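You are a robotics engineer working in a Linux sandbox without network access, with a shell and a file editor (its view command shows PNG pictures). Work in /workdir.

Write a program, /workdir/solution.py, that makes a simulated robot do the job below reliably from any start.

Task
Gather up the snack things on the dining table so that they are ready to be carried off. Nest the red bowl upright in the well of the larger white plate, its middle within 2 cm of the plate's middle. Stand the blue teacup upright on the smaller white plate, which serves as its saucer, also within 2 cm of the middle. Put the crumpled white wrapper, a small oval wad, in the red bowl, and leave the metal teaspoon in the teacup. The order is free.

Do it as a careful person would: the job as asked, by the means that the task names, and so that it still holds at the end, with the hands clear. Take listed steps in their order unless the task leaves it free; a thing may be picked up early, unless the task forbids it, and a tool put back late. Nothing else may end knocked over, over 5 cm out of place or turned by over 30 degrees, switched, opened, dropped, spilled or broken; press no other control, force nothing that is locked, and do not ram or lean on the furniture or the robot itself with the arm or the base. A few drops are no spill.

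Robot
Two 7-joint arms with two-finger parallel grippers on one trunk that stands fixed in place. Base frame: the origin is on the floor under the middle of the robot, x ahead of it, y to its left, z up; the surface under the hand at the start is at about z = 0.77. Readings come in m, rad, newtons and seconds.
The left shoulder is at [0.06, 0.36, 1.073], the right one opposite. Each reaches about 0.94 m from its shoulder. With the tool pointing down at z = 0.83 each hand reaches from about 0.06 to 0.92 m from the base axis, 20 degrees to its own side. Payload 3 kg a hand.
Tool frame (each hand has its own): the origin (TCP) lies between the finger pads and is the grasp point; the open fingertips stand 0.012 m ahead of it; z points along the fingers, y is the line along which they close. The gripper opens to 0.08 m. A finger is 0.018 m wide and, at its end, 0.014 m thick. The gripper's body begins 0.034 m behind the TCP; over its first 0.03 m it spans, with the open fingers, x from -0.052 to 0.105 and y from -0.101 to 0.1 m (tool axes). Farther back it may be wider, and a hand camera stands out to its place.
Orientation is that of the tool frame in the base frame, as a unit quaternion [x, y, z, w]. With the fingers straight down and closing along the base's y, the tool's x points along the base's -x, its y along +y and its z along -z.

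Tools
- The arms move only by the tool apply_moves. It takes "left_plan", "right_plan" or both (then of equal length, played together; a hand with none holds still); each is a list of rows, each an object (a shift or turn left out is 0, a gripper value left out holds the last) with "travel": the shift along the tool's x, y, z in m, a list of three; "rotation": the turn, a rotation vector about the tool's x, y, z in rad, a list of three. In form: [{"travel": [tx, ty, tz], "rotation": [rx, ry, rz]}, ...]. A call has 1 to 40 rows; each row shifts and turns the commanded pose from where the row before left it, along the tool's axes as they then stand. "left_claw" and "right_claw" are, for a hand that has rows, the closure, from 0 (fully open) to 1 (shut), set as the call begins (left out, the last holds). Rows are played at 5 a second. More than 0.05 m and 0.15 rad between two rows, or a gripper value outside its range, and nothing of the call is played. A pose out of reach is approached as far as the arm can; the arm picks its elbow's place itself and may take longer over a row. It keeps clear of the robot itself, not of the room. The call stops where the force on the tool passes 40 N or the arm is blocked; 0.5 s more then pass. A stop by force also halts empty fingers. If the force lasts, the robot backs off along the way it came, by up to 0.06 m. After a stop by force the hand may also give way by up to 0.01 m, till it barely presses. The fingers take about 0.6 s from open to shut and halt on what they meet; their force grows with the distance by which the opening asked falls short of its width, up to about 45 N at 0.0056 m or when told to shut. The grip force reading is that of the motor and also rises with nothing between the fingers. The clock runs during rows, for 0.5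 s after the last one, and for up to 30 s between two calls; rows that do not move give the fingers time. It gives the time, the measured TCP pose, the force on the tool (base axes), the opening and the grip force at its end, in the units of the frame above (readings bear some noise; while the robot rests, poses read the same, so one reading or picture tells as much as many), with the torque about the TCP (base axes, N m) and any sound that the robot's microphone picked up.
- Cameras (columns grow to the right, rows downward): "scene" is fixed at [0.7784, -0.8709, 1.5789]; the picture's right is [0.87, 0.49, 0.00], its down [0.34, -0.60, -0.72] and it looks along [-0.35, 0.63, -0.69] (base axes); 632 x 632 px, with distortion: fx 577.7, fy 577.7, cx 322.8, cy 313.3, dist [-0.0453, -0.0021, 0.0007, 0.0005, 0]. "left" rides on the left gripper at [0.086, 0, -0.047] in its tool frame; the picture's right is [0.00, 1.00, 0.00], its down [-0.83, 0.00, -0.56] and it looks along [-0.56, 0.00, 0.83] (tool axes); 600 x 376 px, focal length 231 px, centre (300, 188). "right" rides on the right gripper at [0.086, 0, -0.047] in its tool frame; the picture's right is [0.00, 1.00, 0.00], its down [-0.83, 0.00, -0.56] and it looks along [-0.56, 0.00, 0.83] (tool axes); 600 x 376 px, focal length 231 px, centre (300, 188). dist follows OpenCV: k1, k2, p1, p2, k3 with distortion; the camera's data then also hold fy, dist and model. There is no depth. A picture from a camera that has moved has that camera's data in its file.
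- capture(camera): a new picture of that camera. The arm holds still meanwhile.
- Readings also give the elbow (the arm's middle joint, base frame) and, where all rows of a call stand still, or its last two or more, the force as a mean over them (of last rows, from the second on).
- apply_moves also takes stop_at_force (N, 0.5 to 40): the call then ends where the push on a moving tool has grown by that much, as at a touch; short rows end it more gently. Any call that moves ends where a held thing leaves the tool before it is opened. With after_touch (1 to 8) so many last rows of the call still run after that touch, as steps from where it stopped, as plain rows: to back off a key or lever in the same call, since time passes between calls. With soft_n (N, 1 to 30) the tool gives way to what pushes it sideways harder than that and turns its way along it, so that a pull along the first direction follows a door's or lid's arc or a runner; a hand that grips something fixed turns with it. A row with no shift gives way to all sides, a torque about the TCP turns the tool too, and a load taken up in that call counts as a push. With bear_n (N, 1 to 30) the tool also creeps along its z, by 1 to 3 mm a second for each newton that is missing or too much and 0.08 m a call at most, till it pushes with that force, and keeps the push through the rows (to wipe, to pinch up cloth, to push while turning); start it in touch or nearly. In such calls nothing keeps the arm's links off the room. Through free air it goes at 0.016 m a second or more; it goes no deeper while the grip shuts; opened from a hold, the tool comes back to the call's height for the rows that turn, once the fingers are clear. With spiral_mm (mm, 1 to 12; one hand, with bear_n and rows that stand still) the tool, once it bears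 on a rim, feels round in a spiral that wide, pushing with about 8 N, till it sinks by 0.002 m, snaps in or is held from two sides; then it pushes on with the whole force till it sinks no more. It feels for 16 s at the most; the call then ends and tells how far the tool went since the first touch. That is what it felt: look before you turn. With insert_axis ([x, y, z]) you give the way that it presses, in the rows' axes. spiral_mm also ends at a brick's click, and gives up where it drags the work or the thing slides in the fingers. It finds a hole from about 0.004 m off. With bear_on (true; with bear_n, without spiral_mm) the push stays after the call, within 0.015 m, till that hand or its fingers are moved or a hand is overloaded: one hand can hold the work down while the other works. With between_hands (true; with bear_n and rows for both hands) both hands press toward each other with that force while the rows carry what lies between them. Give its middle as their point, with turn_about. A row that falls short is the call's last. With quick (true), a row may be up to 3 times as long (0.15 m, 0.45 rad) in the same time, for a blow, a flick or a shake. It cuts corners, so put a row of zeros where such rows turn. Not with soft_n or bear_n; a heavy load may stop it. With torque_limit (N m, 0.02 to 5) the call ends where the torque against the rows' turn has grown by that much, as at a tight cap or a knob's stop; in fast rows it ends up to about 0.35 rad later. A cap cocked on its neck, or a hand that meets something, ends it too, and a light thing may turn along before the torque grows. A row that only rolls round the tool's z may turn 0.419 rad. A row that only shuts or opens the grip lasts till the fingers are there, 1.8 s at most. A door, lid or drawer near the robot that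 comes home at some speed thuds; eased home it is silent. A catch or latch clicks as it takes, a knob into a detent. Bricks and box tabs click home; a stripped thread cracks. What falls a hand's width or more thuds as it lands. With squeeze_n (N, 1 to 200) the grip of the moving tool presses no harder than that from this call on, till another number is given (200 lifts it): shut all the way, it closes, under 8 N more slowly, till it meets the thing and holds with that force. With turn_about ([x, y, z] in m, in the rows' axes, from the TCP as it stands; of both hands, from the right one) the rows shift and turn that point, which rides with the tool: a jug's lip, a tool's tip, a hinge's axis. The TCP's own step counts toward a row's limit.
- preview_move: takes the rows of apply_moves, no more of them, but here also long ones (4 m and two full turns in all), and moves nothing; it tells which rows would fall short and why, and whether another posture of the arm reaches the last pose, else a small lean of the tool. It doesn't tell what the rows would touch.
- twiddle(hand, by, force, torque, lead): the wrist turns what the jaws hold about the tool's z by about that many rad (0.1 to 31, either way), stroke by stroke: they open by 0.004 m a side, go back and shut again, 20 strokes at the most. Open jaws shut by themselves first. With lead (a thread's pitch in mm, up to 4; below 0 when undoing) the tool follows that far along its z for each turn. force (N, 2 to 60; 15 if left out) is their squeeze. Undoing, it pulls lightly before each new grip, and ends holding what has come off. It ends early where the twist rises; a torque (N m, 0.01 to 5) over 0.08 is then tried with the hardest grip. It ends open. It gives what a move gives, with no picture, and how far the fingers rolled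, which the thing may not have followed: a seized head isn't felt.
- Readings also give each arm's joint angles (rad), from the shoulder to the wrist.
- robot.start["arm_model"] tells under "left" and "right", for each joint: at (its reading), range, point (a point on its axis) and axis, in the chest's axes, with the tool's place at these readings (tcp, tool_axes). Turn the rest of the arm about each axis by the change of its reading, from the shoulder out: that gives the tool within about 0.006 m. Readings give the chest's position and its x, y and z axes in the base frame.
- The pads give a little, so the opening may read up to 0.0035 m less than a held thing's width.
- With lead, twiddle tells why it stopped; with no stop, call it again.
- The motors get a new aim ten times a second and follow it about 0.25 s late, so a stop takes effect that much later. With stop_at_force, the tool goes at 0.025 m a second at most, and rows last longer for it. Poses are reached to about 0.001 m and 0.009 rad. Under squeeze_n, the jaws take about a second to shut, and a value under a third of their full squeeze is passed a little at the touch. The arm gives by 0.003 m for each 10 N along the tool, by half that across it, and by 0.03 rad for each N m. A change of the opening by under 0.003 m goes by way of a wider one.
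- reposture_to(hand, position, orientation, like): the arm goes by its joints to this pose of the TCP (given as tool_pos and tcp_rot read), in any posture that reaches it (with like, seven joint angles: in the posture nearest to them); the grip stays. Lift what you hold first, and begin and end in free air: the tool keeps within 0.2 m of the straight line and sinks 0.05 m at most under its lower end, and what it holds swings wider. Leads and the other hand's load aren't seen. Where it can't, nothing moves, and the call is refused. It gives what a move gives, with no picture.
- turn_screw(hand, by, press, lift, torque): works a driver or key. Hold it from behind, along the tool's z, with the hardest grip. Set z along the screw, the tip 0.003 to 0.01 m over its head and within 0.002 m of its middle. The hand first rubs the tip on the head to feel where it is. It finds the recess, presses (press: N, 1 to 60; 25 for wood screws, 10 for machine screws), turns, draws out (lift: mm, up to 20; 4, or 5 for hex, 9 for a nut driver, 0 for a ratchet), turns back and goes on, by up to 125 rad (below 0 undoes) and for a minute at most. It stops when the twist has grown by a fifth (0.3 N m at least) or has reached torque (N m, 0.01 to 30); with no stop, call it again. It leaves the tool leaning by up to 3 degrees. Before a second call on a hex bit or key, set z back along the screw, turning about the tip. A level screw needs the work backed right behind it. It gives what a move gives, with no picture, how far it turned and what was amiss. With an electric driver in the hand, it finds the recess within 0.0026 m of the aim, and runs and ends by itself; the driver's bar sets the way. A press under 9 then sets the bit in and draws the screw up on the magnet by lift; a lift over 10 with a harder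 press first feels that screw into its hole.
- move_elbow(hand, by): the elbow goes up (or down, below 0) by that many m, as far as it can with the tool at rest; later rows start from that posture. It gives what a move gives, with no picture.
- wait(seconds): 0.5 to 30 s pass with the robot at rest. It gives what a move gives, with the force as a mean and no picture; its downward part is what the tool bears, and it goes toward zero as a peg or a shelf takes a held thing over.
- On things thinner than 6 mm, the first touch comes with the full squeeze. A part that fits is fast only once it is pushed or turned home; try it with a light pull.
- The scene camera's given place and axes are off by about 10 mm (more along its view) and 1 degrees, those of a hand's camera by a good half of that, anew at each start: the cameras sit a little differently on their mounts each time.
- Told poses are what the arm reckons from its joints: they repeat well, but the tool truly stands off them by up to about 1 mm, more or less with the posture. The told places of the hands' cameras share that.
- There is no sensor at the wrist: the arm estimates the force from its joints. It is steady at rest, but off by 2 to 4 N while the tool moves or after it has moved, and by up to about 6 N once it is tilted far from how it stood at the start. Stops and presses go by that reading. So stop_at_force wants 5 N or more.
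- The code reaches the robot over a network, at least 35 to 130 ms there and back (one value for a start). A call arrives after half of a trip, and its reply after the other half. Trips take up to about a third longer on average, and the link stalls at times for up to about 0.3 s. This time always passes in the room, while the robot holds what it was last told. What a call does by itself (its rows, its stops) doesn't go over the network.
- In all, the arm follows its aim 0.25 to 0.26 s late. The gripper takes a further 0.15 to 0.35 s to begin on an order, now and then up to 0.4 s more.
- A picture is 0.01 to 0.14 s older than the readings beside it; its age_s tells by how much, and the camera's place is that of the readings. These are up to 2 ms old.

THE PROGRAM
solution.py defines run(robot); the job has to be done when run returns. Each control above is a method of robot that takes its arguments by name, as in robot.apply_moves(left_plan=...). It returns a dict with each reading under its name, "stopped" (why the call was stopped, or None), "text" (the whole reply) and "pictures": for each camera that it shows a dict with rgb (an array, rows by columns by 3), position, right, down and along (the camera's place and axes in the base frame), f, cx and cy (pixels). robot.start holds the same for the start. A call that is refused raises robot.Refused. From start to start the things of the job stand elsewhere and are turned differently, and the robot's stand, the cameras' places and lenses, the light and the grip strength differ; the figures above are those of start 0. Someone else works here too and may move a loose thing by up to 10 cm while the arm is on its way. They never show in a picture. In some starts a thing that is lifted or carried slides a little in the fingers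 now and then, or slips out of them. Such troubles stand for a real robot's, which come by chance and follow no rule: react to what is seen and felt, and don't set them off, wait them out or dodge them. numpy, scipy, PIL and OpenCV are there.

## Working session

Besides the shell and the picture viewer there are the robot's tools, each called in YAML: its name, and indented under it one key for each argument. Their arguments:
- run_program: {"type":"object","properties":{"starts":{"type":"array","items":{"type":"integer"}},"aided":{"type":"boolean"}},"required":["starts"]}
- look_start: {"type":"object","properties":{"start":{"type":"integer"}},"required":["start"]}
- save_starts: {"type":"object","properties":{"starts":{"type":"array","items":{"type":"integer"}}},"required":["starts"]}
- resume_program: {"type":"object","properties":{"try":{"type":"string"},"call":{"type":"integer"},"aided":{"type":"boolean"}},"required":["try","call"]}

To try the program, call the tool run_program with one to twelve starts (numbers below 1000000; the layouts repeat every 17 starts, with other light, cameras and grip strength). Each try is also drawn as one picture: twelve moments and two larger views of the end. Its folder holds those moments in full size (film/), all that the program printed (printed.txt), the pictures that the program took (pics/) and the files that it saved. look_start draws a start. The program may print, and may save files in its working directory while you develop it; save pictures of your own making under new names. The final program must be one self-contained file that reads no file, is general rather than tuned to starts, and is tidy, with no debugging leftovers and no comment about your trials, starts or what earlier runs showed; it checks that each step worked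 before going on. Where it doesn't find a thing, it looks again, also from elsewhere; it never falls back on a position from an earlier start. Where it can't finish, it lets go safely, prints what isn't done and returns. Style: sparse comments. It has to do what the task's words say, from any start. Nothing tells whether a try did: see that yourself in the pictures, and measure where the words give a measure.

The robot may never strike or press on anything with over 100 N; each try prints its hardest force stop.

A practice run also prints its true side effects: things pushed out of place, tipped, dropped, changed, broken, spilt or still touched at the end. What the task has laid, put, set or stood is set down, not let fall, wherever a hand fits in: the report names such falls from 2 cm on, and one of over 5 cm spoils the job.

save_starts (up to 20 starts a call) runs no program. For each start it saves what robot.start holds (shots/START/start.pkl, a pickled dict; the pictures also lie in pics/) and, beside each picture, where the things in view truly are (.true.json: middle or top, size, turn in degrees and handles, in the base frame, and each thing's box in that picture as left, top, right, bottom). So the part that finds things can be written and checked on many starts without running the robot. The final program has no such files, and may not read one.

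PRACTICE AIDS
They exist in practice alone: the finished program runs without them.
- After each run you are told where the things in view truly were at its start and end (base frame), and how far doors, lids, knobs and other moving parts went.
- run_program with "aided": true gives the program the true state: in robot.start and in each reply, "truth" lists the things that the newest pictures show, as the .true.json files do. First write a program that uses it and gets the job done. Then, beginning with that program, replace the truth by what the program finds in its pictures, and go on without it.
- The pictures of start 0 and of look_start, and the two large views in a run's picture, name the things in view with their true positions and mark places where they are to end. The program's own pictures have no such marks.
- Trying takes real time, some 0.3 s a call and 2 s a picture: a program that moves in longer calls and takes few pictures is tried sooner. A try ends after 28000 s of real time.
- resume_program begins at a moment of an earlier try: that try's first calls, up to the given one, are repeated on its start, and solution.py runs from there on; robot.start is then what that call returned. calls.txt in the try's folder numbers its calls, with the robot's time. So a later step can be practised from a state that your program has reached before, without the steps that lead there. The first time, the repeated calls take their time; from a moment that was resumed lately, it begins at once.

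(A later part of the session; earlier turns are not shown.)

```bash
cd /workdir; ls; ls src runs; cat src/a_head.py src/b_shapes.py src/d_arm.py
```

```text
geo.py
m0.npy
mont.py
offplan.py
ov.py
pics
runs
shots
solution.py
src
start0
v
runs:
002_start0
003_start0
004_start0
004_start3
005_start0
006_start0
007_start0
008_start0
009_start1
009_start10
009_start11
009_start14
009_start15
009_start2
009_start4
009_start5
009_start6
009_start7
009_start8
009_start9

src:
a_head.py
b_shapes.py
d_arm.py
dev1.py
e_plan.py
f_job.py
spy.py
t1.py
"""Bowl onto the dinner plate, cup onto the saucer, wrapper into the bowl, spoon into the cup."""
import itertools

import cv2
import numpy as np
from scipy import ndimage
from scipy.optimize import least_squares
from scipy.spatial import cKDTree
from scipy.spatial.transform import Rotation

TABLE_Z = 0.77
SHOULDER = np.array([0.06, -0.36, 1.073])
DOWN = np.diag([-1.0, 1.0, -1.0])
CAMERA = np.array([0.086, 0.0, -0.047])
CAMERA_AXIS = np.array([-0.563, 0.0, 0.8265])
FULL_OPEN = 0.08


class Setback(Exception):
    """A step did not go as planned."""


# ---------------------------------------------------------------- frames

def frame(pos=(0, 0, 0), yaw=0.0, pitch=0.0, roll=0.0):
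    pose = np.eye(4)
    pose[:3, :3] = Rotation.from_euler("ZYX", [yaw, pitch, roll], degrees=True).as_matrix()
    pose[:3, 3] = pos
    return pose


def tool(pos, yaw=0.0, pitch=0.0, roll=0.0):
    """Pose of a hand that points down; a positive pitch raises its camera side."""
    pose = frame(pos, yaw, pitch, roll)
    pose[:3, :3] = pose[:3, :3] @ DOWN
    return pose


def apply(pose, points):
    return points @ pose[:3, :3].T + pose[:3, 3]


def shifted(pose, shift):
    pose = pose.copy()
    pose[:3, 3] += shift
    return pose


def raised(pose, height):
    return shifted(pose, (0, 0, height))


def backed(pose, distance):
    return shifted(pose, -distance * pose[:3, 2])


def tilt(pose):
    return np.degrees(np.arccos(min(1.0, abs(pose[2, 2]))))


def heading(pose):
    return np.degrees(np.arctan2(pose[1, 0], pose[0, 0]))


def apart(a, b):
    return np.hypot(*(a[:2, 3] - b[:2, 3]))


def wrist_middle(pos):
    """The yaw at which the last joint is in the middle of its range."""
    return np.degrees(np.arctan2(pos[1] - SHOULDER[1], pos[0] - SHOULDER[0])) + 45


def coordinates(pose):
    yaw, pitch, roll = Rotation.from_matrix(pose[:3, :3] @ DOWN).as_euler("ZYX", degrees=True)
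    middle = wrist_middle(pose[:3, 3])
    return np.r_[pose[:3, 3], (yaw - middle + 180) % 360 - 180 + middle, pitch, roll]


def between(start, end, step, turn, ease=False):
    """Poses from just after start to end, at most step metres and turn degrees apart."""
    a, b = coordinates(start), coordinates(end)
    turning = np.hypot(b[3] - a[3], np.hypot(*(b - a)[4:])) + 0.5 * min(abs(b[3] - a[3]), np.hypot(*(b - a)[4:]))
    count = max(np.linalg.norm((b - a)[:3]) / step, turning / turn, 1e-6)
    count = int(np.ceil(count * (1.5 if ease else 1)))
    share = np.arange(1, count + 1) / count
    if ease:
        share = share * share * (3 - 2 * share)
    return [tool(c[:3], *c[3:]) for c in a + share[:, None] * (b - a)]


def along(poses, step, turn, ease=False):
    return [p for a, b in zip(poses, poses[1:]) for p in between(a, b, step, turn, ease)]


def strain(pose):
    """Cost of a hand pose that folds, stretches, twists or tilts the arm."""
    axis = pose[:3, 2]
    arm = pose[:3, 3] - 0.207 * axis - SHOULDER
    reach = np.hypot(np.linalg.norm(np.cross(arm, axis)) - 0.088, arm @ axis)
    twist = abs(coordinates(pose)[3] - wrist_middle(pose[:3, 3]))
    return (max(0, 0.24 - reach) / 0.02 + max(0, reach - 0.66) / 0.02
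            + max(0, twist - 125) / 12 + (tilt(pose) / 45) ** 2)


# ---------------------------------------------------------------- shapes
# A thing's frame has its origin under its middle, z up, x toward the cup's handle or the spoon's bowl.

PROFILE = {  # (radius, height) from the middle out to the rim
    "plate": [(0, 0.008), (0.070, 0.008), (0.090, 0.018), (0.125, 0.024)],
    "saucer": [(0, 0.008), (0.052, 0.008), (0.068, 0.015), (0.095, 0.020)],
    "bowl": [(0, 0.002), (0.030, 0.002), (0.046, 0.018), (0.054, 0.031), (0.059, 0.046), (0.0635, 0.063)],
    "cup": [(0, 0.002), (0.021, 0.002), (0.0315, 0.018), (0.037, 0.032), (0.040, 0.046), (0.0415, 0.062)],
}
WELL_HEIGHT = 0.008
WRAPPER_HALF = np.array([0.0515, 0.0305, 0.0155])
SPOON_X = [-0.070, -0.067, -0.050, -0.030, -0.010, 0.012, 0.022, 0.027, 0.034, 0.045, 0.056, 0.065, 0.070]
SPOON_HALF_WIDTH = [0.002, 0.0052, 0.0052, 0.0045, 0.0033, 0.0022, 0.0025, 0.007, 0.012, 0.0143, 0.013, 0.008, 0.001]
SPOON_TOP = [0.003, 0.003, 0.002, 0.005, 0.009, 0.012, 0.012, 0.012, 0.012, 0.012, 0.012, 0.012, 0.012]
SPOON_UNDER = [0.001, 0.001, 0.000, 0.003, 0.007, 0.010, 0.010, 0.007, 0.003, 0.000, 0.002, 0.007, 0.011]


def circle(radius, height, count):
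    angle = np.linspace(0, 2 * np.pi, count, endpoint=False)
    return np.c_[radius * np.cos(angle), radius * np.sin(angle), np.full(count, height)]


def resampled(line, step):
    line = np.asarray(line, float)
    run_length = np.r_[0, np.cumsum(np.linalg.norm(np.diff(line, axis=0), axis=1))]
    marks = np.linspace(0, run_length[-1], int(run_length[-1] / step) + 2)
    return np.column_stack([np.interp(marks, run_length, column) for column in line.T])


def wrapper_section(height, count):
    scale = max(0.0, 1 - abs(height / WRAPPER_HALF[2] - 1) ** 2.4) ** (1 / 2.4)
    ring = circle(1, height, count)
    ring[:, :2] = np.sign(ring[:, :2]) * np.abs(ring[:, :2]) ** (2 / 2.4) * WRAPPER_HALF[:2] * scale
    return ring


def surface_points(name):
    if name == "wrapper":
        return np.vstack([wrapper_section(z, 48) for z in (0.001, 0.004, 0.009, 0.0155, 0.022, 0.027, 0.030)])
    if name == "spoon":
        edge = resampled(np.c_[SPOON_X, SPOON_HALF_WIDTH, SPOON_TOP], 0.005)
        keel = resampled(np.c_[SPOON_X, np.zeros(len(SPOON_X)), SPOON_UNDER], 0.005)
        return np.vstack([edge, edge * (1, -1, 1), keel])
    step = 0.006 if name in ("cup", "bowl") else 0.009
    rings = [circle(r, z, int(2 * np.pi * r / step) + 1) for r, z in resampled(PROFILE[name], step)]
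    if name == "cup":
        handle = resampled([(0.042, 0, 0.053), (0.060, 0, 0.056), (0.069, 0, 0.046), (0.062, 0, 0.029), (0.036, 0, 0.018)], step)
        rings += [handle + (0, side, 0) for side in (-0.005, 0.005)]
    return np.vstack(rings)


SURFACE = {name: surface_points(name) for name in ("plate", "saucer", "bowl", "cup", "wrapper", "spoon")}

HAND_BOXES = np.array([  # low and high corner in the tool frame
    [(-0.015, -0.101, -0.055), (0.015, 0.101, -0.034)],
    [(-0.024, -0.102, -0.080), (0.024, 0.102, -0.055)],
    [(-0.032, -0.104, -0.125), (0.032, 0.104, -0.080)],
    [(-0.053, -0.020, -0.105), (-0.025, 0.020, -0.047)],
    [(0.074, -0.023, -0.080), (0.102, 0.023, -0.040)],
    [(0.100, -0.023, -0.076), (0.112, 0.023, -0.048)],
    [(0.025, -0.012, -0.120), (0.090, 0.012, -0.062)],
    [(-0.075, -0.075, -0.300), (0.075, 0.075, -0.120)],
])


def finger_boxes(opening):
    half = opening / 2
    one = np.array([[(-0.009, half, -0.008), (0.009, half + 0.014, 0.012)],
                    [(-0.010, half + 0.006, -0.021), (0.010, half + 0.021, -0.008)],
                    [(-0.011, half + 0.010, -0.034), (0.011, half + 0.027, -0.021)]])
    return np.concatenate([one, np.sort(one * (1, -1, 1), axis=1)])


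def corners(boxes):
    return np.stack([boxes[:, pick, [0, 1, 2]] for pick in itertools.product((0, 1), repeat=3)], axis=1)


def box_gap(boxes, pose, points):
    """Least distance from the points to the boxes of a hand at this pose; negative inside."""
    local = ((points - pose[:3, 3]) @ pose[:3, :3]).astype(np.float32)
    near = (local > boxes[:, 0].min(0) - 0.04).all(1) & (local < boxes[:, 1].max(0) + 0.04).all(1)
    if not near.any():
        return 0.04
    boxes = boxes.astype(np.float32)
    out = np.maximum(boxes[:, :1] - local[near], local[near] - boxes[:, 1:])
    return min(0.04, float((np.linalg.norm(np.maximum(out, 0), axis=2) + np.minimum(out.max(2), 0)).min()))


def lowest(boxes, pose):
    return apply(pose, corners(boxes))[..., 2].min()


# ---------------------------------------------------------------- arm

def plan_rows(start, poses):
    rows = []
    for pose in poses:
        step = np.linalg.inv(start) @ pose
        rows.append({"travel": step[:3, 3].tolist(),
                     "rotation": Rotation.from_matrix(step[:3, :3]).as_rotvec().tolist()})
        start = pose
    return rows


class Arm:
    def __init__(self, robot, side):
        self.robot, self.side = robot, side
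        self.reading = robot.start

    @property
    def pose(self):
        pose = frame(self.reading[self.side + "_tool_pos"])
        pose[:3, :3] = Rotation.from_quat(self.reading[self.side + "_tcp_rot"]).as_matrix()
        return pose

    @property
    def opening(self):
        return self.reading[self.side + "_gripper_width"]

    def play(self, rows, opening=None, **options):
        """Plays the rows; gives the reason if they were stopped."""
        if opening is not None:
            options[self.side + "_claw"] = float(np.clip(1 - opening / FULL_OPEN, 0, 1))
        for first in range(0, len(rows), 40):
            self.reading = self.robot.apply_moves(**{self.side + "_plan": rows[first:first + 40]}, **options)
            if self.reading["stopped"]:
                return self.reading["stopped"]
        return None

    def move(self, *poses, step=0.045, turn=8.0, ease=False, opening=None):
        path = along([self.pose, *poses], step, turn, ease)
        stopped = self.play(plan_rows(self.pose, path + path[-1:]), opening)
        if stopped:
            raise Setback(f"the move was stopped: {stopped}")
        if np.linalg.norm(self.pose[:3, 3] - poses[-1][:3, 3]) > 0.008:
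            raise Setback("the arm fell short of its goal")

    def feel(self, *poses, force=7.0):
        """Moves slowly; tells whether something was touched on the way."""
        path = along([self.pose, *poses], 0.004, 2.0)
        return self.play(plan_rows(self.pose, path), stop_at_force=force)

    def grip(self, opening, squeeze=200):
        return self.play([{"travel": [0, 0, 0]}] * 3, opening, squeeze_n=squeeze)

    def reaches(self, *poses):
        rows = plan_rows(self.pose, along([self.pose, *poses], 0.3, 50))
        try:
            reply = self.robot.preview_move(**{self.side + "_plan": rows[:40]})
        except self.robot.Refused:
            return False
        return self.side + " hand would fall short" not in reply
```

```bash
cd /workdir; cat src/e_plan.py src/f_job.py src/dev1.py
```

```text
# ---------------------------------------------------------------- planning

class Grasp:
    """Where the hand takes a thing, in the thing's frame."""

    def __init__(self, name, pose, opening, cost):
        self.name, self.pose, self.opening, self.cost = name, pose, opening, cost

    @property
    def load(self):
        return apply(np.linalg.inv(self.pose), SURFACE[self.name])


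def rim_grasps(name):
    depth = 0.013
    (r0, z0), (r1, z1) = PROFILE[name][-2:]
    slope = (r1 - r0) / (z1 - z0)
    for angle, flip, pitch in itertools.product(range(0, 360, 15), (0, 180), (0, 15, -12, 30)):
        wall = frame(yaw=angle) @ frame((r1 - slope * depth, 0, z1 - depth), 90, 0, np.degrees(np.arctan(slope)))
        yield Grasp(name, wall @ tool((0, 0, 0), flip, pitch), 0.034, abs(pitch) / 15)


def wrapper_grasps():
    for x, skew, flip, pitch in itertools.product(
            (0, 0.01, -0.01, 0.02, -0.02, 0.03, -0.03), (0, 10, -10, 20, -20), (0, 180), (0, 10, -10, 20, -17, -23, 30, 40)):
        pose = tool((x, 0, 0), flip + skew, pitch)
        pose = raised(pose, -lowest(finger_boxes(FULL_OPEN), pose))
        yield Grasp("wrapper", pose, FULL_OPEN, (x / 0.012) ** 2 + (skew / 12) ** 2 + abs(pitch) / 20)


def spoon_grasps():
    for x, (flip, pitch), opening in itertools.product(
            (-0.030, -0.038), [(180, p) for p in (25, 15, 5)] + [(0, p) for p in (-10, 0, 10, 20)], (0.03, 0.022)):
        pose = tool((0, 0, 0), flip, pitch)
        tips = apply(pose, np.array([(-0.009, 0, 0.012), (0.009, 0, 0.012)]))
        weights = np.exp(-tips[:, 2] / 0.003)
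        pose = shifted(pose, (x - weights @ tips[:, 0] / weights.sum(), 0, -tips[:, 2].min()))
        yield Grasp("spoon", pose, opening, 0.5 * (flip == 0) + abs(x + 0.03) / 0.03 + (0.03 - opening) / 0.02)


def grasps(name):
    return list(wrapper_grasps() if name == "wrapper" else spoon_grasps() if name == "spoon" else rim_grasps(name))


def resting_poses(name, holder):
    """Poses, each with a cost, in which a thing may be let go on or in its holder."""
    foot = frame(holder[:3, 3])
    for yaw in range(0, 360, 15):
        if name == "spoon":
            yield foot @ frame(yaw=yaw) @ frame((0.022, 0, 0.019), 0, 40) @ frame((-0.07, 0, -0.012)), 0.0
        elif name == "wrapper":
            for pitch, height in itertools.product((0, 12, -12, 24, -24), (0.038, 0.043, 0.049)):
                pose = foot @ frame((0, 0, height), yaw, pitch) @ frame((0, 0, -WRAPPER_HALF[2]))
                yield pose, abs(pitch) / 20 + (height - 0.038) / 0.008
        else:
            yield foot @ frame((0, 0, WELL_HEIGHT), yaw), 0.0


def crowding(gap, wanted):
    """Cost of a gap that is smaller than wanted; infinite where things touch."""
    return np.inf if gap <= 0 else 4 * max(0.0, 1 - gap / wanted) ** 2


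class Obstacles:
    def __init__(self, points, table):
        self.points, self.table = points, table
        self.tree = cKDTree(points)

    def near(self, pose, radius=0.33):
        return self.points[np.linalg.norm(self.points - pose[:3, 3], axis=1) < radius]

    def body_gap(self, pose):
        return min(box_gap(HAND_BOXES, pose, self.near(backed(pose, 0.1), 0.25)), lowest(HAND_BOXES, pose) - self.table + 0.008)

    def finger_gap(self, pose, opening):
        return box_gap(finger_boxes(opening), pose, self.near(pose, 0.11))

    def load_gap(self, pose, load):
        points = apply(pose, load)
        return min(self.tree.query(points, distance_upper_bound=0.04)[0].min(), points[:, 2].min() - self.table, 0.04)

    def path_gap(self, poses, opening, load=None):
        gap = 0.04
        for pose in along(poses, 0.015, 8):
            gap = min(gap, self.body_gap(pose), self.finger_gap(pose, opening),
                      0.04 if load is None else self.load_gap(pose, load))
            if gap <= 0:
                break
        return gap

    def route(self, start, goal, opening, load=None):
        """The lowest way over that keeps clear, or else the clearest."""
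        wanted = 0.02
        wanted = min(wanted, *(self.path_gap([p, p], opening, load) - 0.003 for p in (start, goal)))
        top = max(start[2, 3], goal[2, 3])
        routes = [[goal]] + [[raised(start, z - start[2, 3]), raised(goal, z - goal[2, 3]), goal]
                             for z in top + np.array([0, 0.012, 0.025, 0.04, 0.06, 0.09, 0.13])]
        gaps = []
        for route in routes:
            gaps.append(self.path_gap([start] + route, opening, load))
            if gaps[-1] >= max(wanted, 0.002):
                return route
        return routes[int(np.argmax(np.array(gaps) + 1e-4 * np.arange(len(gaps))))]


# ---------------------------------------------------------------- the job

HOLDER = {"cup": "saucer", "bowl": "plate", "wrapper": "bowl", "spoon": "cup"}
VESSELS = ("cup", "bowl")
HOVER = 0.085


def viewpoint(target, distance, yaw, pitch):
    pose = tool(target, yaw, pitch)
    return shifted(pose, -pose[:3, :3] @ (CAMERA + distance * CAMERA_AXIS))


class Job:
    def __init__(self, robot):
        self.robot = robot
        self.arm = Arm(robot, "right")
        self.table = TABLE_Z
        self.things = {}
        self.clutter = np.zeros((0, 3))
        self.held = None

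    def obstacles(self, without=()):
        clouds = [apply(pose, SURFACE[name]) for name, pose in self.things.items() if name not in without]
        return Obstacles(np.vstack([self.clutter, *clouds]), self.table)

    def travel(self, goal, opening=None):
        if self.held:
            route = self.obstacles([self.held.name]).route(self.arm.pose, goal, self.arm.opening, self.held.load)
            self.arm.move(*route, step=0.035, turn=8, ease=True)
        else:
            route = self.obstacles().route(self.arm.pose, goal, max(self.arm.opening, opening or 0))
            self.arm.move(*route, opening=opening)

    def ranked_grasps(self, name):
        others = self.obstacles([name])
        own = Obstacles(apply(self.things[name], SURFACE[name]), self.table - 1)
        now = coordinates(self.arm.pose)[3]
        options = [(g.cost + strain(self.things[name] @ g.pose), g) for g in grasps(name)]
        ranked = []
        for cost, grasp in sorted(options, key=lambda option: option[0]):
            if len(ranked) >= 12 and cost > sorted(c for c, _ in ranked)[11]:
                break
            pose = self.things[name] @ grasp.pose
            way = [backed(pose, d) for d in (0, 0.025, 0.055, HOVER)]
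            cost += abs(coordinates(pose)[3] - now) / 400
            cost += crowding(own.finger_gap(pose, grasp.opening) - 0.002, 0.004)
            cost += crowding(own.body_gap(pose) - 0.002, 0.006)
            if np.isfinite(cost):
                cost += crowding(min(others.body_gap(p) for p in way) - 0.003, 0.025)
            if np.isfinite(cost):
                cost += crowding(min(others.finger_gap(p, grasp.opening) for p in way[:2]) - 0.001, 0.008)
            if np.isfinite(cost):
                ranked.append((cost, grasp))
        return sorted(ranked, key=lambda option: option[0])

    def ranked_places(self, grasp, start, count=6):
        """Hand poses for letting go, best first."""
        name, holder = grasp.name, HOLDER[grasp.name]
        others = self.obstacles([name, holder])
        own = Obstacles(apply(self.things[holder], SURFACE[holder]), self.table - 1)
        opening = 0.068 if name == "wrapper" else 0.024
        options = []
        for rest, cost in resting_poses(name, self.things[holder]):
            pose = rest @ grasp.pose
            options.append((cost + strain(pose) + abs(coordinates(pose)[3] - coordinates(start)[3]) / 200, pose))
        ranked = []
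        for cost, pose in sorted(options, key=lambda option: option[0]):
            if len(ranked) >= count and cost > sorted(c for c, _ in ranked)[count - 1]:
                break
            cost += crowding(own.body_gap(pose) - 0.002, 0.008) + crowding(own.finger_gap(pose, opening), 0.003)
            if np.isfinite(cost):
                cost += crowding(min(others.body_gap(p) for p in (pose, backed(pose, 0.05))) - 0.003, 0.03)
            if np.isfinite(cost):
                ranked.append((cost, pose))
        return sorted(ranked, key=lambda option: option[0])

    def over(self, grasp, place):
        """The pose above a place at which the load just clears the holder's rim."""
        holder = HOLDER[grasp.name]
        rim = self.things[holder][2, 3] + PROFILE[holder][-1][1]
        return raised(place, rim + (0.02 if grasp.name in VESSELS else 0.035) - apply(place, grasp.load)[:, 2].min())

    def choose_grasp(self, name):
        plans = []
        for cost, grasp in self.ranked_grasps(name)[:16]:
            pose = self.things[name] @ grasp.pose
            plans += [(cost + more, grasp, pose, place) for more, place in self.ranked_places(grasp, pose, 2)[:2]]
        for cost, grasp, pose, place in sorted(plans, key=lambda plan: plan[0]):
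            if self.arm.reaches(backed(pose, HOVER), pose, backed(pose, 0.04), self.over(grasp, place), place):
                return grasp
        raise Setback(f"no clear way to take the {name}")

    def pick(self, name):
        for _ in range(4):
            grasp = self.choose_grasp(name)
            planned = self.things[name]
            self.travel(backed(planned @ grasp.pose, HOVER), grasp.opening)
            self.confirm(name)
            if np.linalg.norm((self.things[name] @ grasp.pose - planned @ grasp.pose)[:3, 3]) < 0.006:
                break
        else:
            raise Setback(f"the {name} does not stay put")
        pose = self.things[name] @ grasp.pose
        self.arm.move(backed(pose, 0.04))
        if name in VESSELS:
            if self.arm.feel(pose):
                raise Setback(f"the hand met something on its way down to the {name}")
        else:
            self.arm.feel(raised(pose, 0.006), raised(pose, -0.006), force=6)
            if abs(self.arm.pose[2, 3] - pose[2, 3]) > 0.004:
                raise Setback(f"the fingers did not meet the table beside the {name}")
            self.arm.move(raised(self.arm.pose, 0.0008))
        if name == "wrapper":
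            self.arm.grip(0.03, squeeze=3)
            self.arm.grip(self.arm.opening - 0.007, squeeze=14)
        else:
            self.arm.grip(0)
        self.held = grasp
        self.arm.move(raised(self.arm.pose, 0.008), raised(backed(self.arm.pose, 0.02), 0.008), step=0.008)

    def place(self):
        grasp = self.held
        holder = HOLDER[grasp.name]
        for _ in range(4):
            places = (p for _, p in self.ranked_places(grasp, self.arm.pose))
            pose = next((p for p in places if self.arm.reaches(self.over(grasp, p), p)), None)
            if pose is None:
                raise Setback(f"no clear way to the {holder}")
            planned = self.things[holder]
            self.travel(self.over(grasp, pose))
            self.confirm(holder)
            shift = (self.things[holder] - planned)[:3, 3]
            if np.linalg.norm(shift) < 0.008:
                break
            self.arm.move(raised(self.arm.pose, 0.04), ease=True)
        else:
            raise Setback(f"the {holder} does not stay put")
        pose = shifted(pose, shift)
        self.arm.feel(raised(pose, 0.015), raised(pose, -0.004 if grasp.name in ("cup", "bowl") else 0), force=6)
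        self.let_go()

    def let_go(self):
        grasp, self.held = self.held, None
        self.things[grasp.name] = self.arm.pose @ np.linalg.inv(grasp.pose)
        self.arm.grip(0.067 if grasp.name == "wrapper" else self.arm.opening + 0.02)
        self.arm.move(backed(self.arm.pose, 0.06), step=0.015)


import pickle, time
NAMES = {'stoneware bowl': 'bowl', 'dinner plate': 'plate', 'dessert plate': 'saucer', 'teacup': 'cup', 'crumpled wrapper': 'wrapper', 'teaspoon': 'spoon'}
class Spy:
    def __init__(s, robot):
        s.r = robot; s.start = robot.start; s.Refused = robot.Refused; s.log = []; s.tag = ''; s.truth = {}; s.last = robot.start; s.n = 0
        s.note(robot.start)
    def note(s, r):
        for t in r.get('truth', []):
            if t['name'] in NAMES: s.truth[NAMES[t['name']]] = t
    def rel(s, r, t):
        if not t: return ''
        d = Rotation.from_quat(r['right_tcp_rot']).inv().apply(np.array(t['centre']) - r['right_tool_pos'])
        return 'rel%s' % np.round(d * 1000).astype(int).tolist() if np.linalg.norm(d) < 0.08 else ''
    def __getattr__(s, k):
        def call(**kw):
            r = getattr(s.r, k)(**kw); s.n += 1
            s.note(r)
            if k == 'apply_moves':
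                s.last = r
                t = s.truth.get(s.tag, {})
                print(s.n, r['time_s'], s.tag, len(kw.get('right_plan', [])), ' '.join('%s=%.2f' % (a[-5:], b) for a, b in kw.items() if 'plan' not in a), r['right_tool_pos'], 'w', r['right_gripper_width'], r['right_grasp_force'], 'F', r['right_force'], t.get('centre'), t.get('yaw'), t.get('tilt'), s.rel(r, t), (r['stopped'] or '')[:85], {a: b for a, b in r.items() if 'sound' in a or 'heard' in a} or '')
            if k == 'preview_move' and 'short' in r['text']: print(s.n, 'preview', r['text'][:200])
            if k == 'capture':
                s.log.append(dict(tag=s.tag, cam=kw['camera'], pic=r['pictures'][kw['camera']], reading={a: b for a, b in s.last.items() if a not in ('text', 'pictures')}, truth=dict(s.truth), n=s.n))
            return r
        return call
def true_pose(name, t):
    c = np.array(t['centre']); p = frame([c[0], c[1], t['foot_top_z'][0]], t['yaw'])
    return p @ frame((-0.0125, 0, 0)) if name == 'cup' else p
def see(self):
    self.robot.capture(camera='right')
    for n, t in self.robot.truth.items():
        if self.held and self.held.name == n: continue
        p = true_pose(n, t)
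        if n in self.things and apart(p, self.things[n]) > 0.004: print('   MOVED', n, self.things[n][:3, 3].round(3), p[:3, 3].round(3), t['yaw'], t['tilt'])
        self.things[n] = p
Job.confirm = lambda self, name: see(self)
def run(robot):
    robot = Spy(robot); job = Job(robot); arm = job.arm
    try:
        left = Arm(robot, 'left')
        left.move(raised(left.pose, 1.15 - left.pose[2, 3]), tool((0.34, 0.38, 1.15)))
        robot.tag = 'survey'
        for x, y, d, yaw, pitch in [(0.52, -0.50, 0.42, -60, 30), (0.50, -0.42, 0.44, 0, 5), (0.56, -0.10, 0.40, 0, 25), (0.50, -0.15, 0.38, 100, 10), (0.56, -0.28, 0.40, 180, 30), (0.5, -0.45, 0.40, 150, 2)]:
            arm.move(viewpoint(np.array([x, y, 0.77]), d, yaw, pitch)); see(job)
        b = np.array(robot.truth['bowl']['centre']); b0 = np.array([0.66 if abs(robot.truth['saucer']['centre'][0] - 0.51) < 0.01 else 0.71, robot.truth['saucer']['centre'][1] + 0.54])
        cl = []
        for (dx, dy), (sx, sy), z0, z1, yaw, rad in [((0.103, -0.309), (0.283, 0.208), 0.856, 0.886, 25, 0.035), ((0.104, -0.202), (0.16, 0.12), 0.77, 0.858, 12, 0), ((0.049, -0.419), (0.15, 0.11), 0.77, 0.855, 12, 0)]:
            g = np.mgrid[-sx / 2:sx / 2 + 1e-6:sx / 30, -sy / 2:sy / 2 + 1e-6:sy / 22, z0:z1 + 1e-6:(z1 - z0) / 4].reshape(3, -1).T
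            g = g[np.linalg.norm(np.maximum(abs(g[:, :2]) - [sx / 2 - rad, sy / 2 - rad], 0), axis=1) <= rad + 1e-5]
            cl.append(apply(frame((b0[0] + dx, b0[1] + dy, 0), yaw), g))
        job.clutter = np.vstack(cl)
        def inspect(name):
            c = job.things[name][:3, 3] + (0, 0, 0.02)
            now = coordinates(arm.pose)[3]
            vs = [viewpoint(c, 0.27, y, p) for y in range(-90, 200, 30) for p in (10, 22, 32)]
            vs.sort(key=lambda v: strain(v) + abs(coordinates(v)[3] - now) / 100 + (32 - tilt(v)) / 30)
            job.travel(next(v for v in vs if arm.reaches(v)), 0.08); see(job)
        for name in ['cup', 'bowl', 'wrapper', 'spoon']:
            for attempt in range(3):
                robot.tag = name
                try:
                    inspect(name)
                    t = time.time(); job.pick(name); print('   grasp', coordinates(job.held.pose).round(3), coordinates(arm.pose).round(3))
                    see(job); job.place(); inspect(name)
                    print('RESULT', name, robot.truth[name], round(apart(job.things[name], job.things[HOLDER[name]]), 4))
                    break
                except Setback as e:
                    print('SETBACK', name, e)
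                    see(job); robot.capture(camera='scene')
                    if 'no clear' in str(e) and not job.held: break
                    if job.held and 'left the tool' not in str(e): return
                    job.held = None
                    arm.grip(arm.opening + 0.02)
                    arm.move(backed(arm.pose, 0.05), raised(backed(arm.pose, 0.05), 0.08)); see(job)
                    if robot.truth[name]['tilt'] > 10 and name in VESSELS: return
        robot.tag = 'end'; arm.move(viewpoint(np.array([0.5, -0.3, 0.77]), 0.42, 0, 22)); see(job)
    finally:
        pickle.dump(robot.log, open('log.pkl', 'wb'))
```

```bash
cd /workdir; cat geo.py mont.py; nproc; python -c "import cv2, scipy, numpy; print(cv2.__version__, scipy.__version__, numpy.__version__)"
```

```text
import pickle, numpy as np, cv2
from scipy.spatial.transform import Rotation as Rot
from scipy.optimize import least_squares
from scipy.ndimage import map_coordinates, gaussian_filter1d
from mont import mont
P=pickle.load(open('runs/003_start0/pics.pkl','rb'))
class V:
    def __init__(s,pic):
        s.rgb=pic['rgb']; s.p0=np.array(pic['position']); s.R0=np.c_[pic['right'],pic['down'],pic['along']]; s.f=pic['f']; s.c=np.array([pic['cx'],pic['cy']]); s.set(np.zeros(6))
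    def set(s,m): s.R=s.R0@Rot.from_rotvec(m[:3]).as_matrix(); s.p=s.p0+s.R0@m[3:6]
    def proj(s,X):
        q=(X-s.p)@s.R; return q[...,:2]/np.maximum(q[...,2:],1e-3)*s.f+s.c-0.5
    def hit(s,uv,z):
        d=np.c_[(uv+0.5-s.c)/s.f,np.ones(len(uv))]@s.R.T; return s.p+d*((z-s.p[2])/d[:,2])[:,None]
    def samp(s,img,X):
        uv=s.proj(X); return map_coordinates(img,[uv[...,1],uv[...,0]],order=1,cval=np.nan)
VS=[V(p[2]) for p in P]
def ringpts(v,c,r,z,w,kind):
    a=np.linspace(0,2*np.pi,90,endpoint=False); d=np.linspace(-w,w,41)
    X=np.stack([c[0]+np.cos(a)[:,None]*(r+d),c[1]+np.sin(a)[:,None]*(r+d),np.full((90,41),z)],-1)
    f=v.rgb.astype(np.float32)+5
    if kind=='ring':
        I=v.samp(np.log(f[...,0]),X); s=gaussian_filter1d(I,2.5,axis=1,order=2)
    elif kind=='cup':
        I=v.samp(np.log(f[...,2]/f[...,0]),X); s=-gaussian_filter1d(I,2,axis=1,order=2)
    else:
        I=v.samp(np.log(f[...,0]/f[...,1]),X); s=-gaussian_filter1d(I,2,axis=1,order=1)
    ok=np.isfinite(s).all(1); s=np.nan_to_num(s); k=s[:,3:-3].argmax(1)+3; i=np.arange(90)
    y0,y1,y2=s[i,k-1],s[i,k],s[i,k+1]; off=np.clip(0.5*(y0-y2)/np.minimum(y0-2*y1+y2,-1e-9),-1,1)
    rr=r+d[k]+off*(d[1]-d[0]); uv=v.proj(np.c_[c[0]+np.cos(a)*rr,c[1]+np.sin(a)*rr,np.full(90,z)])
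    ok&=(uv[:,1]<262)&(y1>0.3*np.percentile(y1,80))
    return uv[ok]
if __name__=='__main__':
    C=np.array([[0.411,-0.105,0.793,0.117],[0.51,-0.59,0.789,0.089]]); m=np.zeros(6)
    use=[[0,1,2,3,4,5,14,17,18],[0,1,4,5,12,13,14]]
    for w in [0.012,0.008,0.006,0.006]:
        obs=[(j,i,ringpts(VS[i],C[j],C[j,3],C[j,2],w,'ring')) for j in range(2) for i in use[j]]
        def res(x):
            for v in VS: v.set(x[:6])
            C=x[6:].reshape(2,4)
            return np.concatenate([np.hypot(*(VS[i].hit(uv,C[j,2])[:,:2]-C[j,:2]).T)-C[j,3] for j,i,uv in obs])*1000
        o=least_squares(res,np.r_[m,C.ravel()],loss='soft_l1',f_scale=0.5,x_scale=0.01); m=o.x[:6]; C=o.x[6:].reshape(2,4); r=res(o.x)
        print(np.round(m,4),np.round(C,4).tolist(),np.median(abs(r)))
    for j,i,uv in obs:
        h=VS[i].hit(uv,C[j,2])[:,:2]
        o=least_squares(lambda x:(np.hypot(*(h-x[:2]).T)-x[2])*1000,C[j,[0,1,3]],loss='soft_l1',f_scale=.5); print(j,i,len(uv),np.round((o.x-C[j,[0,1,3]])*1000,2),np.round(np.median(abs(o.fun)),2))
    np.save('m0.npy',m)
    for name,c,kind,views in [('cup',np.array([0.34,-0.501,0.831,0.042]),'cup',[0,1,10,11,14]),('bowl',np.array([0.66,-0.05,0.832,0.064]),'bowl',[19,20,2])]:
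        for w in [0.008,0.005,0.005]:
            obs=[(i,ringpts(VS[i],c,c[3],c[2],w,kind)) for i in views]
            o=least_squares(lambda c:np.concatenate([np.hypot(*(VS[i].hit(uv,c[2])[:,:2]-c[:2]).T)-c[3] for i,uv in obs])*1000,c,loss='soft_l1',f_scale=.5,x_scale=0.01); c=o.x
        print(name,np.round(c,4),np.median(abs(o.fun)))
        if name=='bowl':
            h=np.vstack([VS[i].hit(uv,c[2])[:,:2]-c[:2] for i,uv in obs[:2]]); a=np.degrees(np.arctan2(h[:,1],h[:,0]))%360; r=np.hypot(*h.T)
            print([round(float(np.median(r[(a>=k)&(a<k+20)])),4) for k in range(0,360,20)])
import cv2, numpy as np
def mont(ims, cols, fn, labels=None, scale=1):
    h=max(i.shape[0] for i in ims); w=max(i.shape[1] for i in ims)
    rows=(len(ims)+cols-1)//cols
    M=np.zeros((rows*h,cols*w,3),np.uint8)
    for k,i in enumerate(ims):
        if i.ndim==2: i=np.dstack([i]*3)
        i=np.ascontiguousarray(i[...,::-1]).astype(np.uint8)
        if labels: cv2.putText(i,str(labels[k]),(4,16),0,0.5,(0,255,255),1)
        M[k//cols*h:k//cols*h+i.shape[0],k%cols*w:k%cols*w+i.shape[1]]=i
    if scale!=1: M=cv2.resize(M,None,fx=scale,fy=scale,interpolation=cv2.INTER_AREA if scale<1 else cv2.INTER_CUBIC)
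    cv2.imwrite(fn,M)
2
4.12.0 1.16.1 2.3.5
```

```bash
cd /workdir; grep -H -E "MOVED|SETBACK" runs/009_*/printed.txt | cut -c1-200; echo; grep -E "^[0-9]+ [0-9.]+ bowl|MOVED|RESULT bowl" runs/009_start14/printed.txt | cut -c1-230
```

```text
runs/009_start1/printed.txt:SETBACK cup the hand met something on its way down to the cup
runs/009_start1/printed.txt:   MOVED cup [ 0.37 -0.45  0.77] [ 0.389 -0.401  0.77 ] 88.0 0
runs/009_start1/printed.txt:   MOVED bowl [ 0.48  -0.07   0.776] [ 0.478 -0.066  0.775] 4.0 0
runs/009_start1/printed.txt:   MOVED spoon [ 0.562 -0.578  0.83 ] [ 0.562 -0.573  0.776] 90.0 45
runs/009_start10/printed.txt:   MOVED spoon [ 0.564 -0.58   0.831] [ 0.565 -0.574  0.776] 89.0 45
runs/009_start11/printed.txt:   MOVED bowl [ 0.444 -0.027  0.775] [ 0.441 -0.023  0.775] 5.0 0
runs/009_start11/printed.txt:SETBACK spoon the move was stopped: stopped in row 10 (right hand): the held thing left the tool; the commanded pose is now the measured one
runs/009_start11/printed.txt:   MOVED spoon [ 0.38 -0.29  0.77] [ 0.417 -0.369  0.767] 92.0 13
runs/009_start11/printed.txt:   MOVED spoon [ 0.561 -0.578  0.83 ] [ 0.561 -0.57   0.776] 87.0 43
runs/009_start14/printed.txt:   MOVED bowl [ 0.43  -0.07   0.775] [0.592 0.025 0.77 ] 1.0 0
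runs/009_start14/printed.txt:   MOVED spoon [ 0.474 -0.541  0.829] [ 0.48  -0.541  0.776] 0.0 44
runs/009_start15/printed.txt:   MOVED bowl [0.71 0.   0.77] [ 0.701 -0.084  0.77 ] 1.0 0
runs/009_start15/printed.txt:   MOVED spoon [ 0.594 -0.558  0.829] [ 0.589 -0.556  0.776] 149.0 44
runs/009_start2/printed.txt:   MOVED bowl [ 0.437 -0.084  0.776] [ 0.431 -0.079  0.775] 8.0 0
runs/009_start2/printed.txt:   MOVED wrapper [ 0.431 -0.078  0.809] [ 0.439 -0.075  0.764] 33.0 37
runs/009_start2/printed.txt:   MOVED spoon [ 0.599 -0.527  0.831] [ 0.594 -0.528  0.775] -166.0 45
runs/009_start5/printed.txt:SETBACK spoon the move was stopped: stopped in row 9 (right hand): the held thing left the tool; the commanded pose is now the measured one
runs/009_start5/printed.txt:   MOVED spoon [ 0.426 -0.277  0.77 ] [ 0.45  -0.325  0.77 ] 118.0 0
runs/009_start5/printed.txt:   MOVED spoon [ 0.582 -0.572  0.83 ] [ 0.578 -0.567  0.775] 120.0 45
runs/009_start7/printed.txt:   MOVED cup [ 0.39 -0.5   0.77] [ 0.368 -0.433  0.77 ] 88.0 0
runs/009_start7/printed.txt:SETBACK spoon the move was stopped: stopped in row 1 (right hand): the held thing left the tool; the commanded pose is now the measured one
runs/009_start7/printed.txt:   MOVED spoon [ 0.398 -0.298  0.77 ] [ 0.404 -0.298  0.769] -167.0 5
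runs/009_start7/printed.txt:   MOVED spoon [ 0.601 -0.581  0.83 ] [ 0.597 -0.583  0.776] -164.0 46
runs/009_start8/printed.txt:   MOVED bowl [ 0.451 -0.02   0.776] [ 0.446 -0.025  0.775] -9.0 0
runs/009_start8/printed.txt:   MOVED spoon [ 0.511 -0.581  0.829] [ 0.511 -0.575  0.776] 89.0 44
runs/009_start9/printed.txt:   MOVED bowl [ 0.455 -0.045  0.777] [ 0.45  -0.04   0.775] 11.0 0
runs/009_start9/printed.txt:   MOVED spoon [ 0.524 -0.527  0.83 ] [ 0.53  -0.529  0.774] -15.0 45

35 47.6 bowl 12 _claw=0.00 [0.6423, -0.0299, 0.9746] w 0.08 0.1 F [-0.2, 0.3, 0.6] [0.66, 0.0, 0.801] 0.0 0   
38 49.3 bowl 4 _claw=0.57 [0.5897, 0.0411, 0.9022] w 0.0336 0.0 F [-0.9, -1.1, 2.0] [0.66, 0.0, 0.801] 0.0 0   
40 50.3 bowl 2  [0.5989, 0.0352, 0.8592] w 0.0336 0.1 F [0.6, 0.3, 1.1] [0.603, 0.021, 0.801] 1.0 0 rel[10, 5, 59]  
41 53.0 bowl 11 force=7.00 [0.608, 0.0297, 0.8193] w 0.0336 0.0 F [0.6, -0.4, 1.0] [0.592, 0.025, 0.801] 1.0 0 rel[12, 16, 15]  
42 54.6 bowl 3 eze_n=200.00 _claw=1.00 [0.608, 0.0298, 0.8193] w 0.0 23.0 F [0.3, -0.1, 1.0] [0.592, 0.025, 0.801] 1.0 0 rel[12, 16, 15]  
43 56.3 bowl 6  [0.6029, 0.0322, 0.847] w 0.0 22.6 F [0.7, 0.8, 0.7] [0.592, 0.025, 0.801] 1.0 0 rel[12, 17, 43]  
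46 60.1 bowl 15  [0.3783, -0.0402, 0.8609] w 0.0 23.2 F [-1.1, 0.0, 1.9] [0.592, 0.025, 0.801] 1.0 0   
48 62.7 bowl 10 force=6.00 [0.3776, -0.0399, 0.8242] w 0.0 23.1 F [0.9, -0.6, 2.1] [0.592, 0.025, 0.801] 1.0 0   
49 64.1 bowl 3 eze_n=200.00 _claw=0.75 [0.3776, -0.0399, 0.8242] w 0.02 0.1 F [1.0, -0.7, 1.8] [0.592, 0.025, 0.801] 1.0 0   
50 65.6 bowl 5  [0.3646, -0.032, 0.8826] w 0.02 0.1 F [1.0, -0.7, -0.9] [0.592, 0.025, 0.801] 1.0 0   
52 67.4 bowl 6 _claw=0.00 [0.4482, -0.0376, 0.9783] w 0.0798 0.0 F [-0.2, -0.3, -0.9] [0.592, 0.025, 0.801] 1.0 0   
   MOVED bowl [ 0.43  -0.07   0.775] [0.592 0.025 0.77 ] 1.0 0
RESULT bowl {'name': 'stoneware bowl', 'centre': [0.592, 0.025, 0.801], 'size': [0.132, 0.126, 0.063], 'yaw': 1.0, 'tilt': 0, 'foot_top_z': [0.77, 0.833]} 0.1878
   MOVED spoon [ 0.474 -0.541  0.829] [ 0.48  -0.541  0.776] 0.0 44
```

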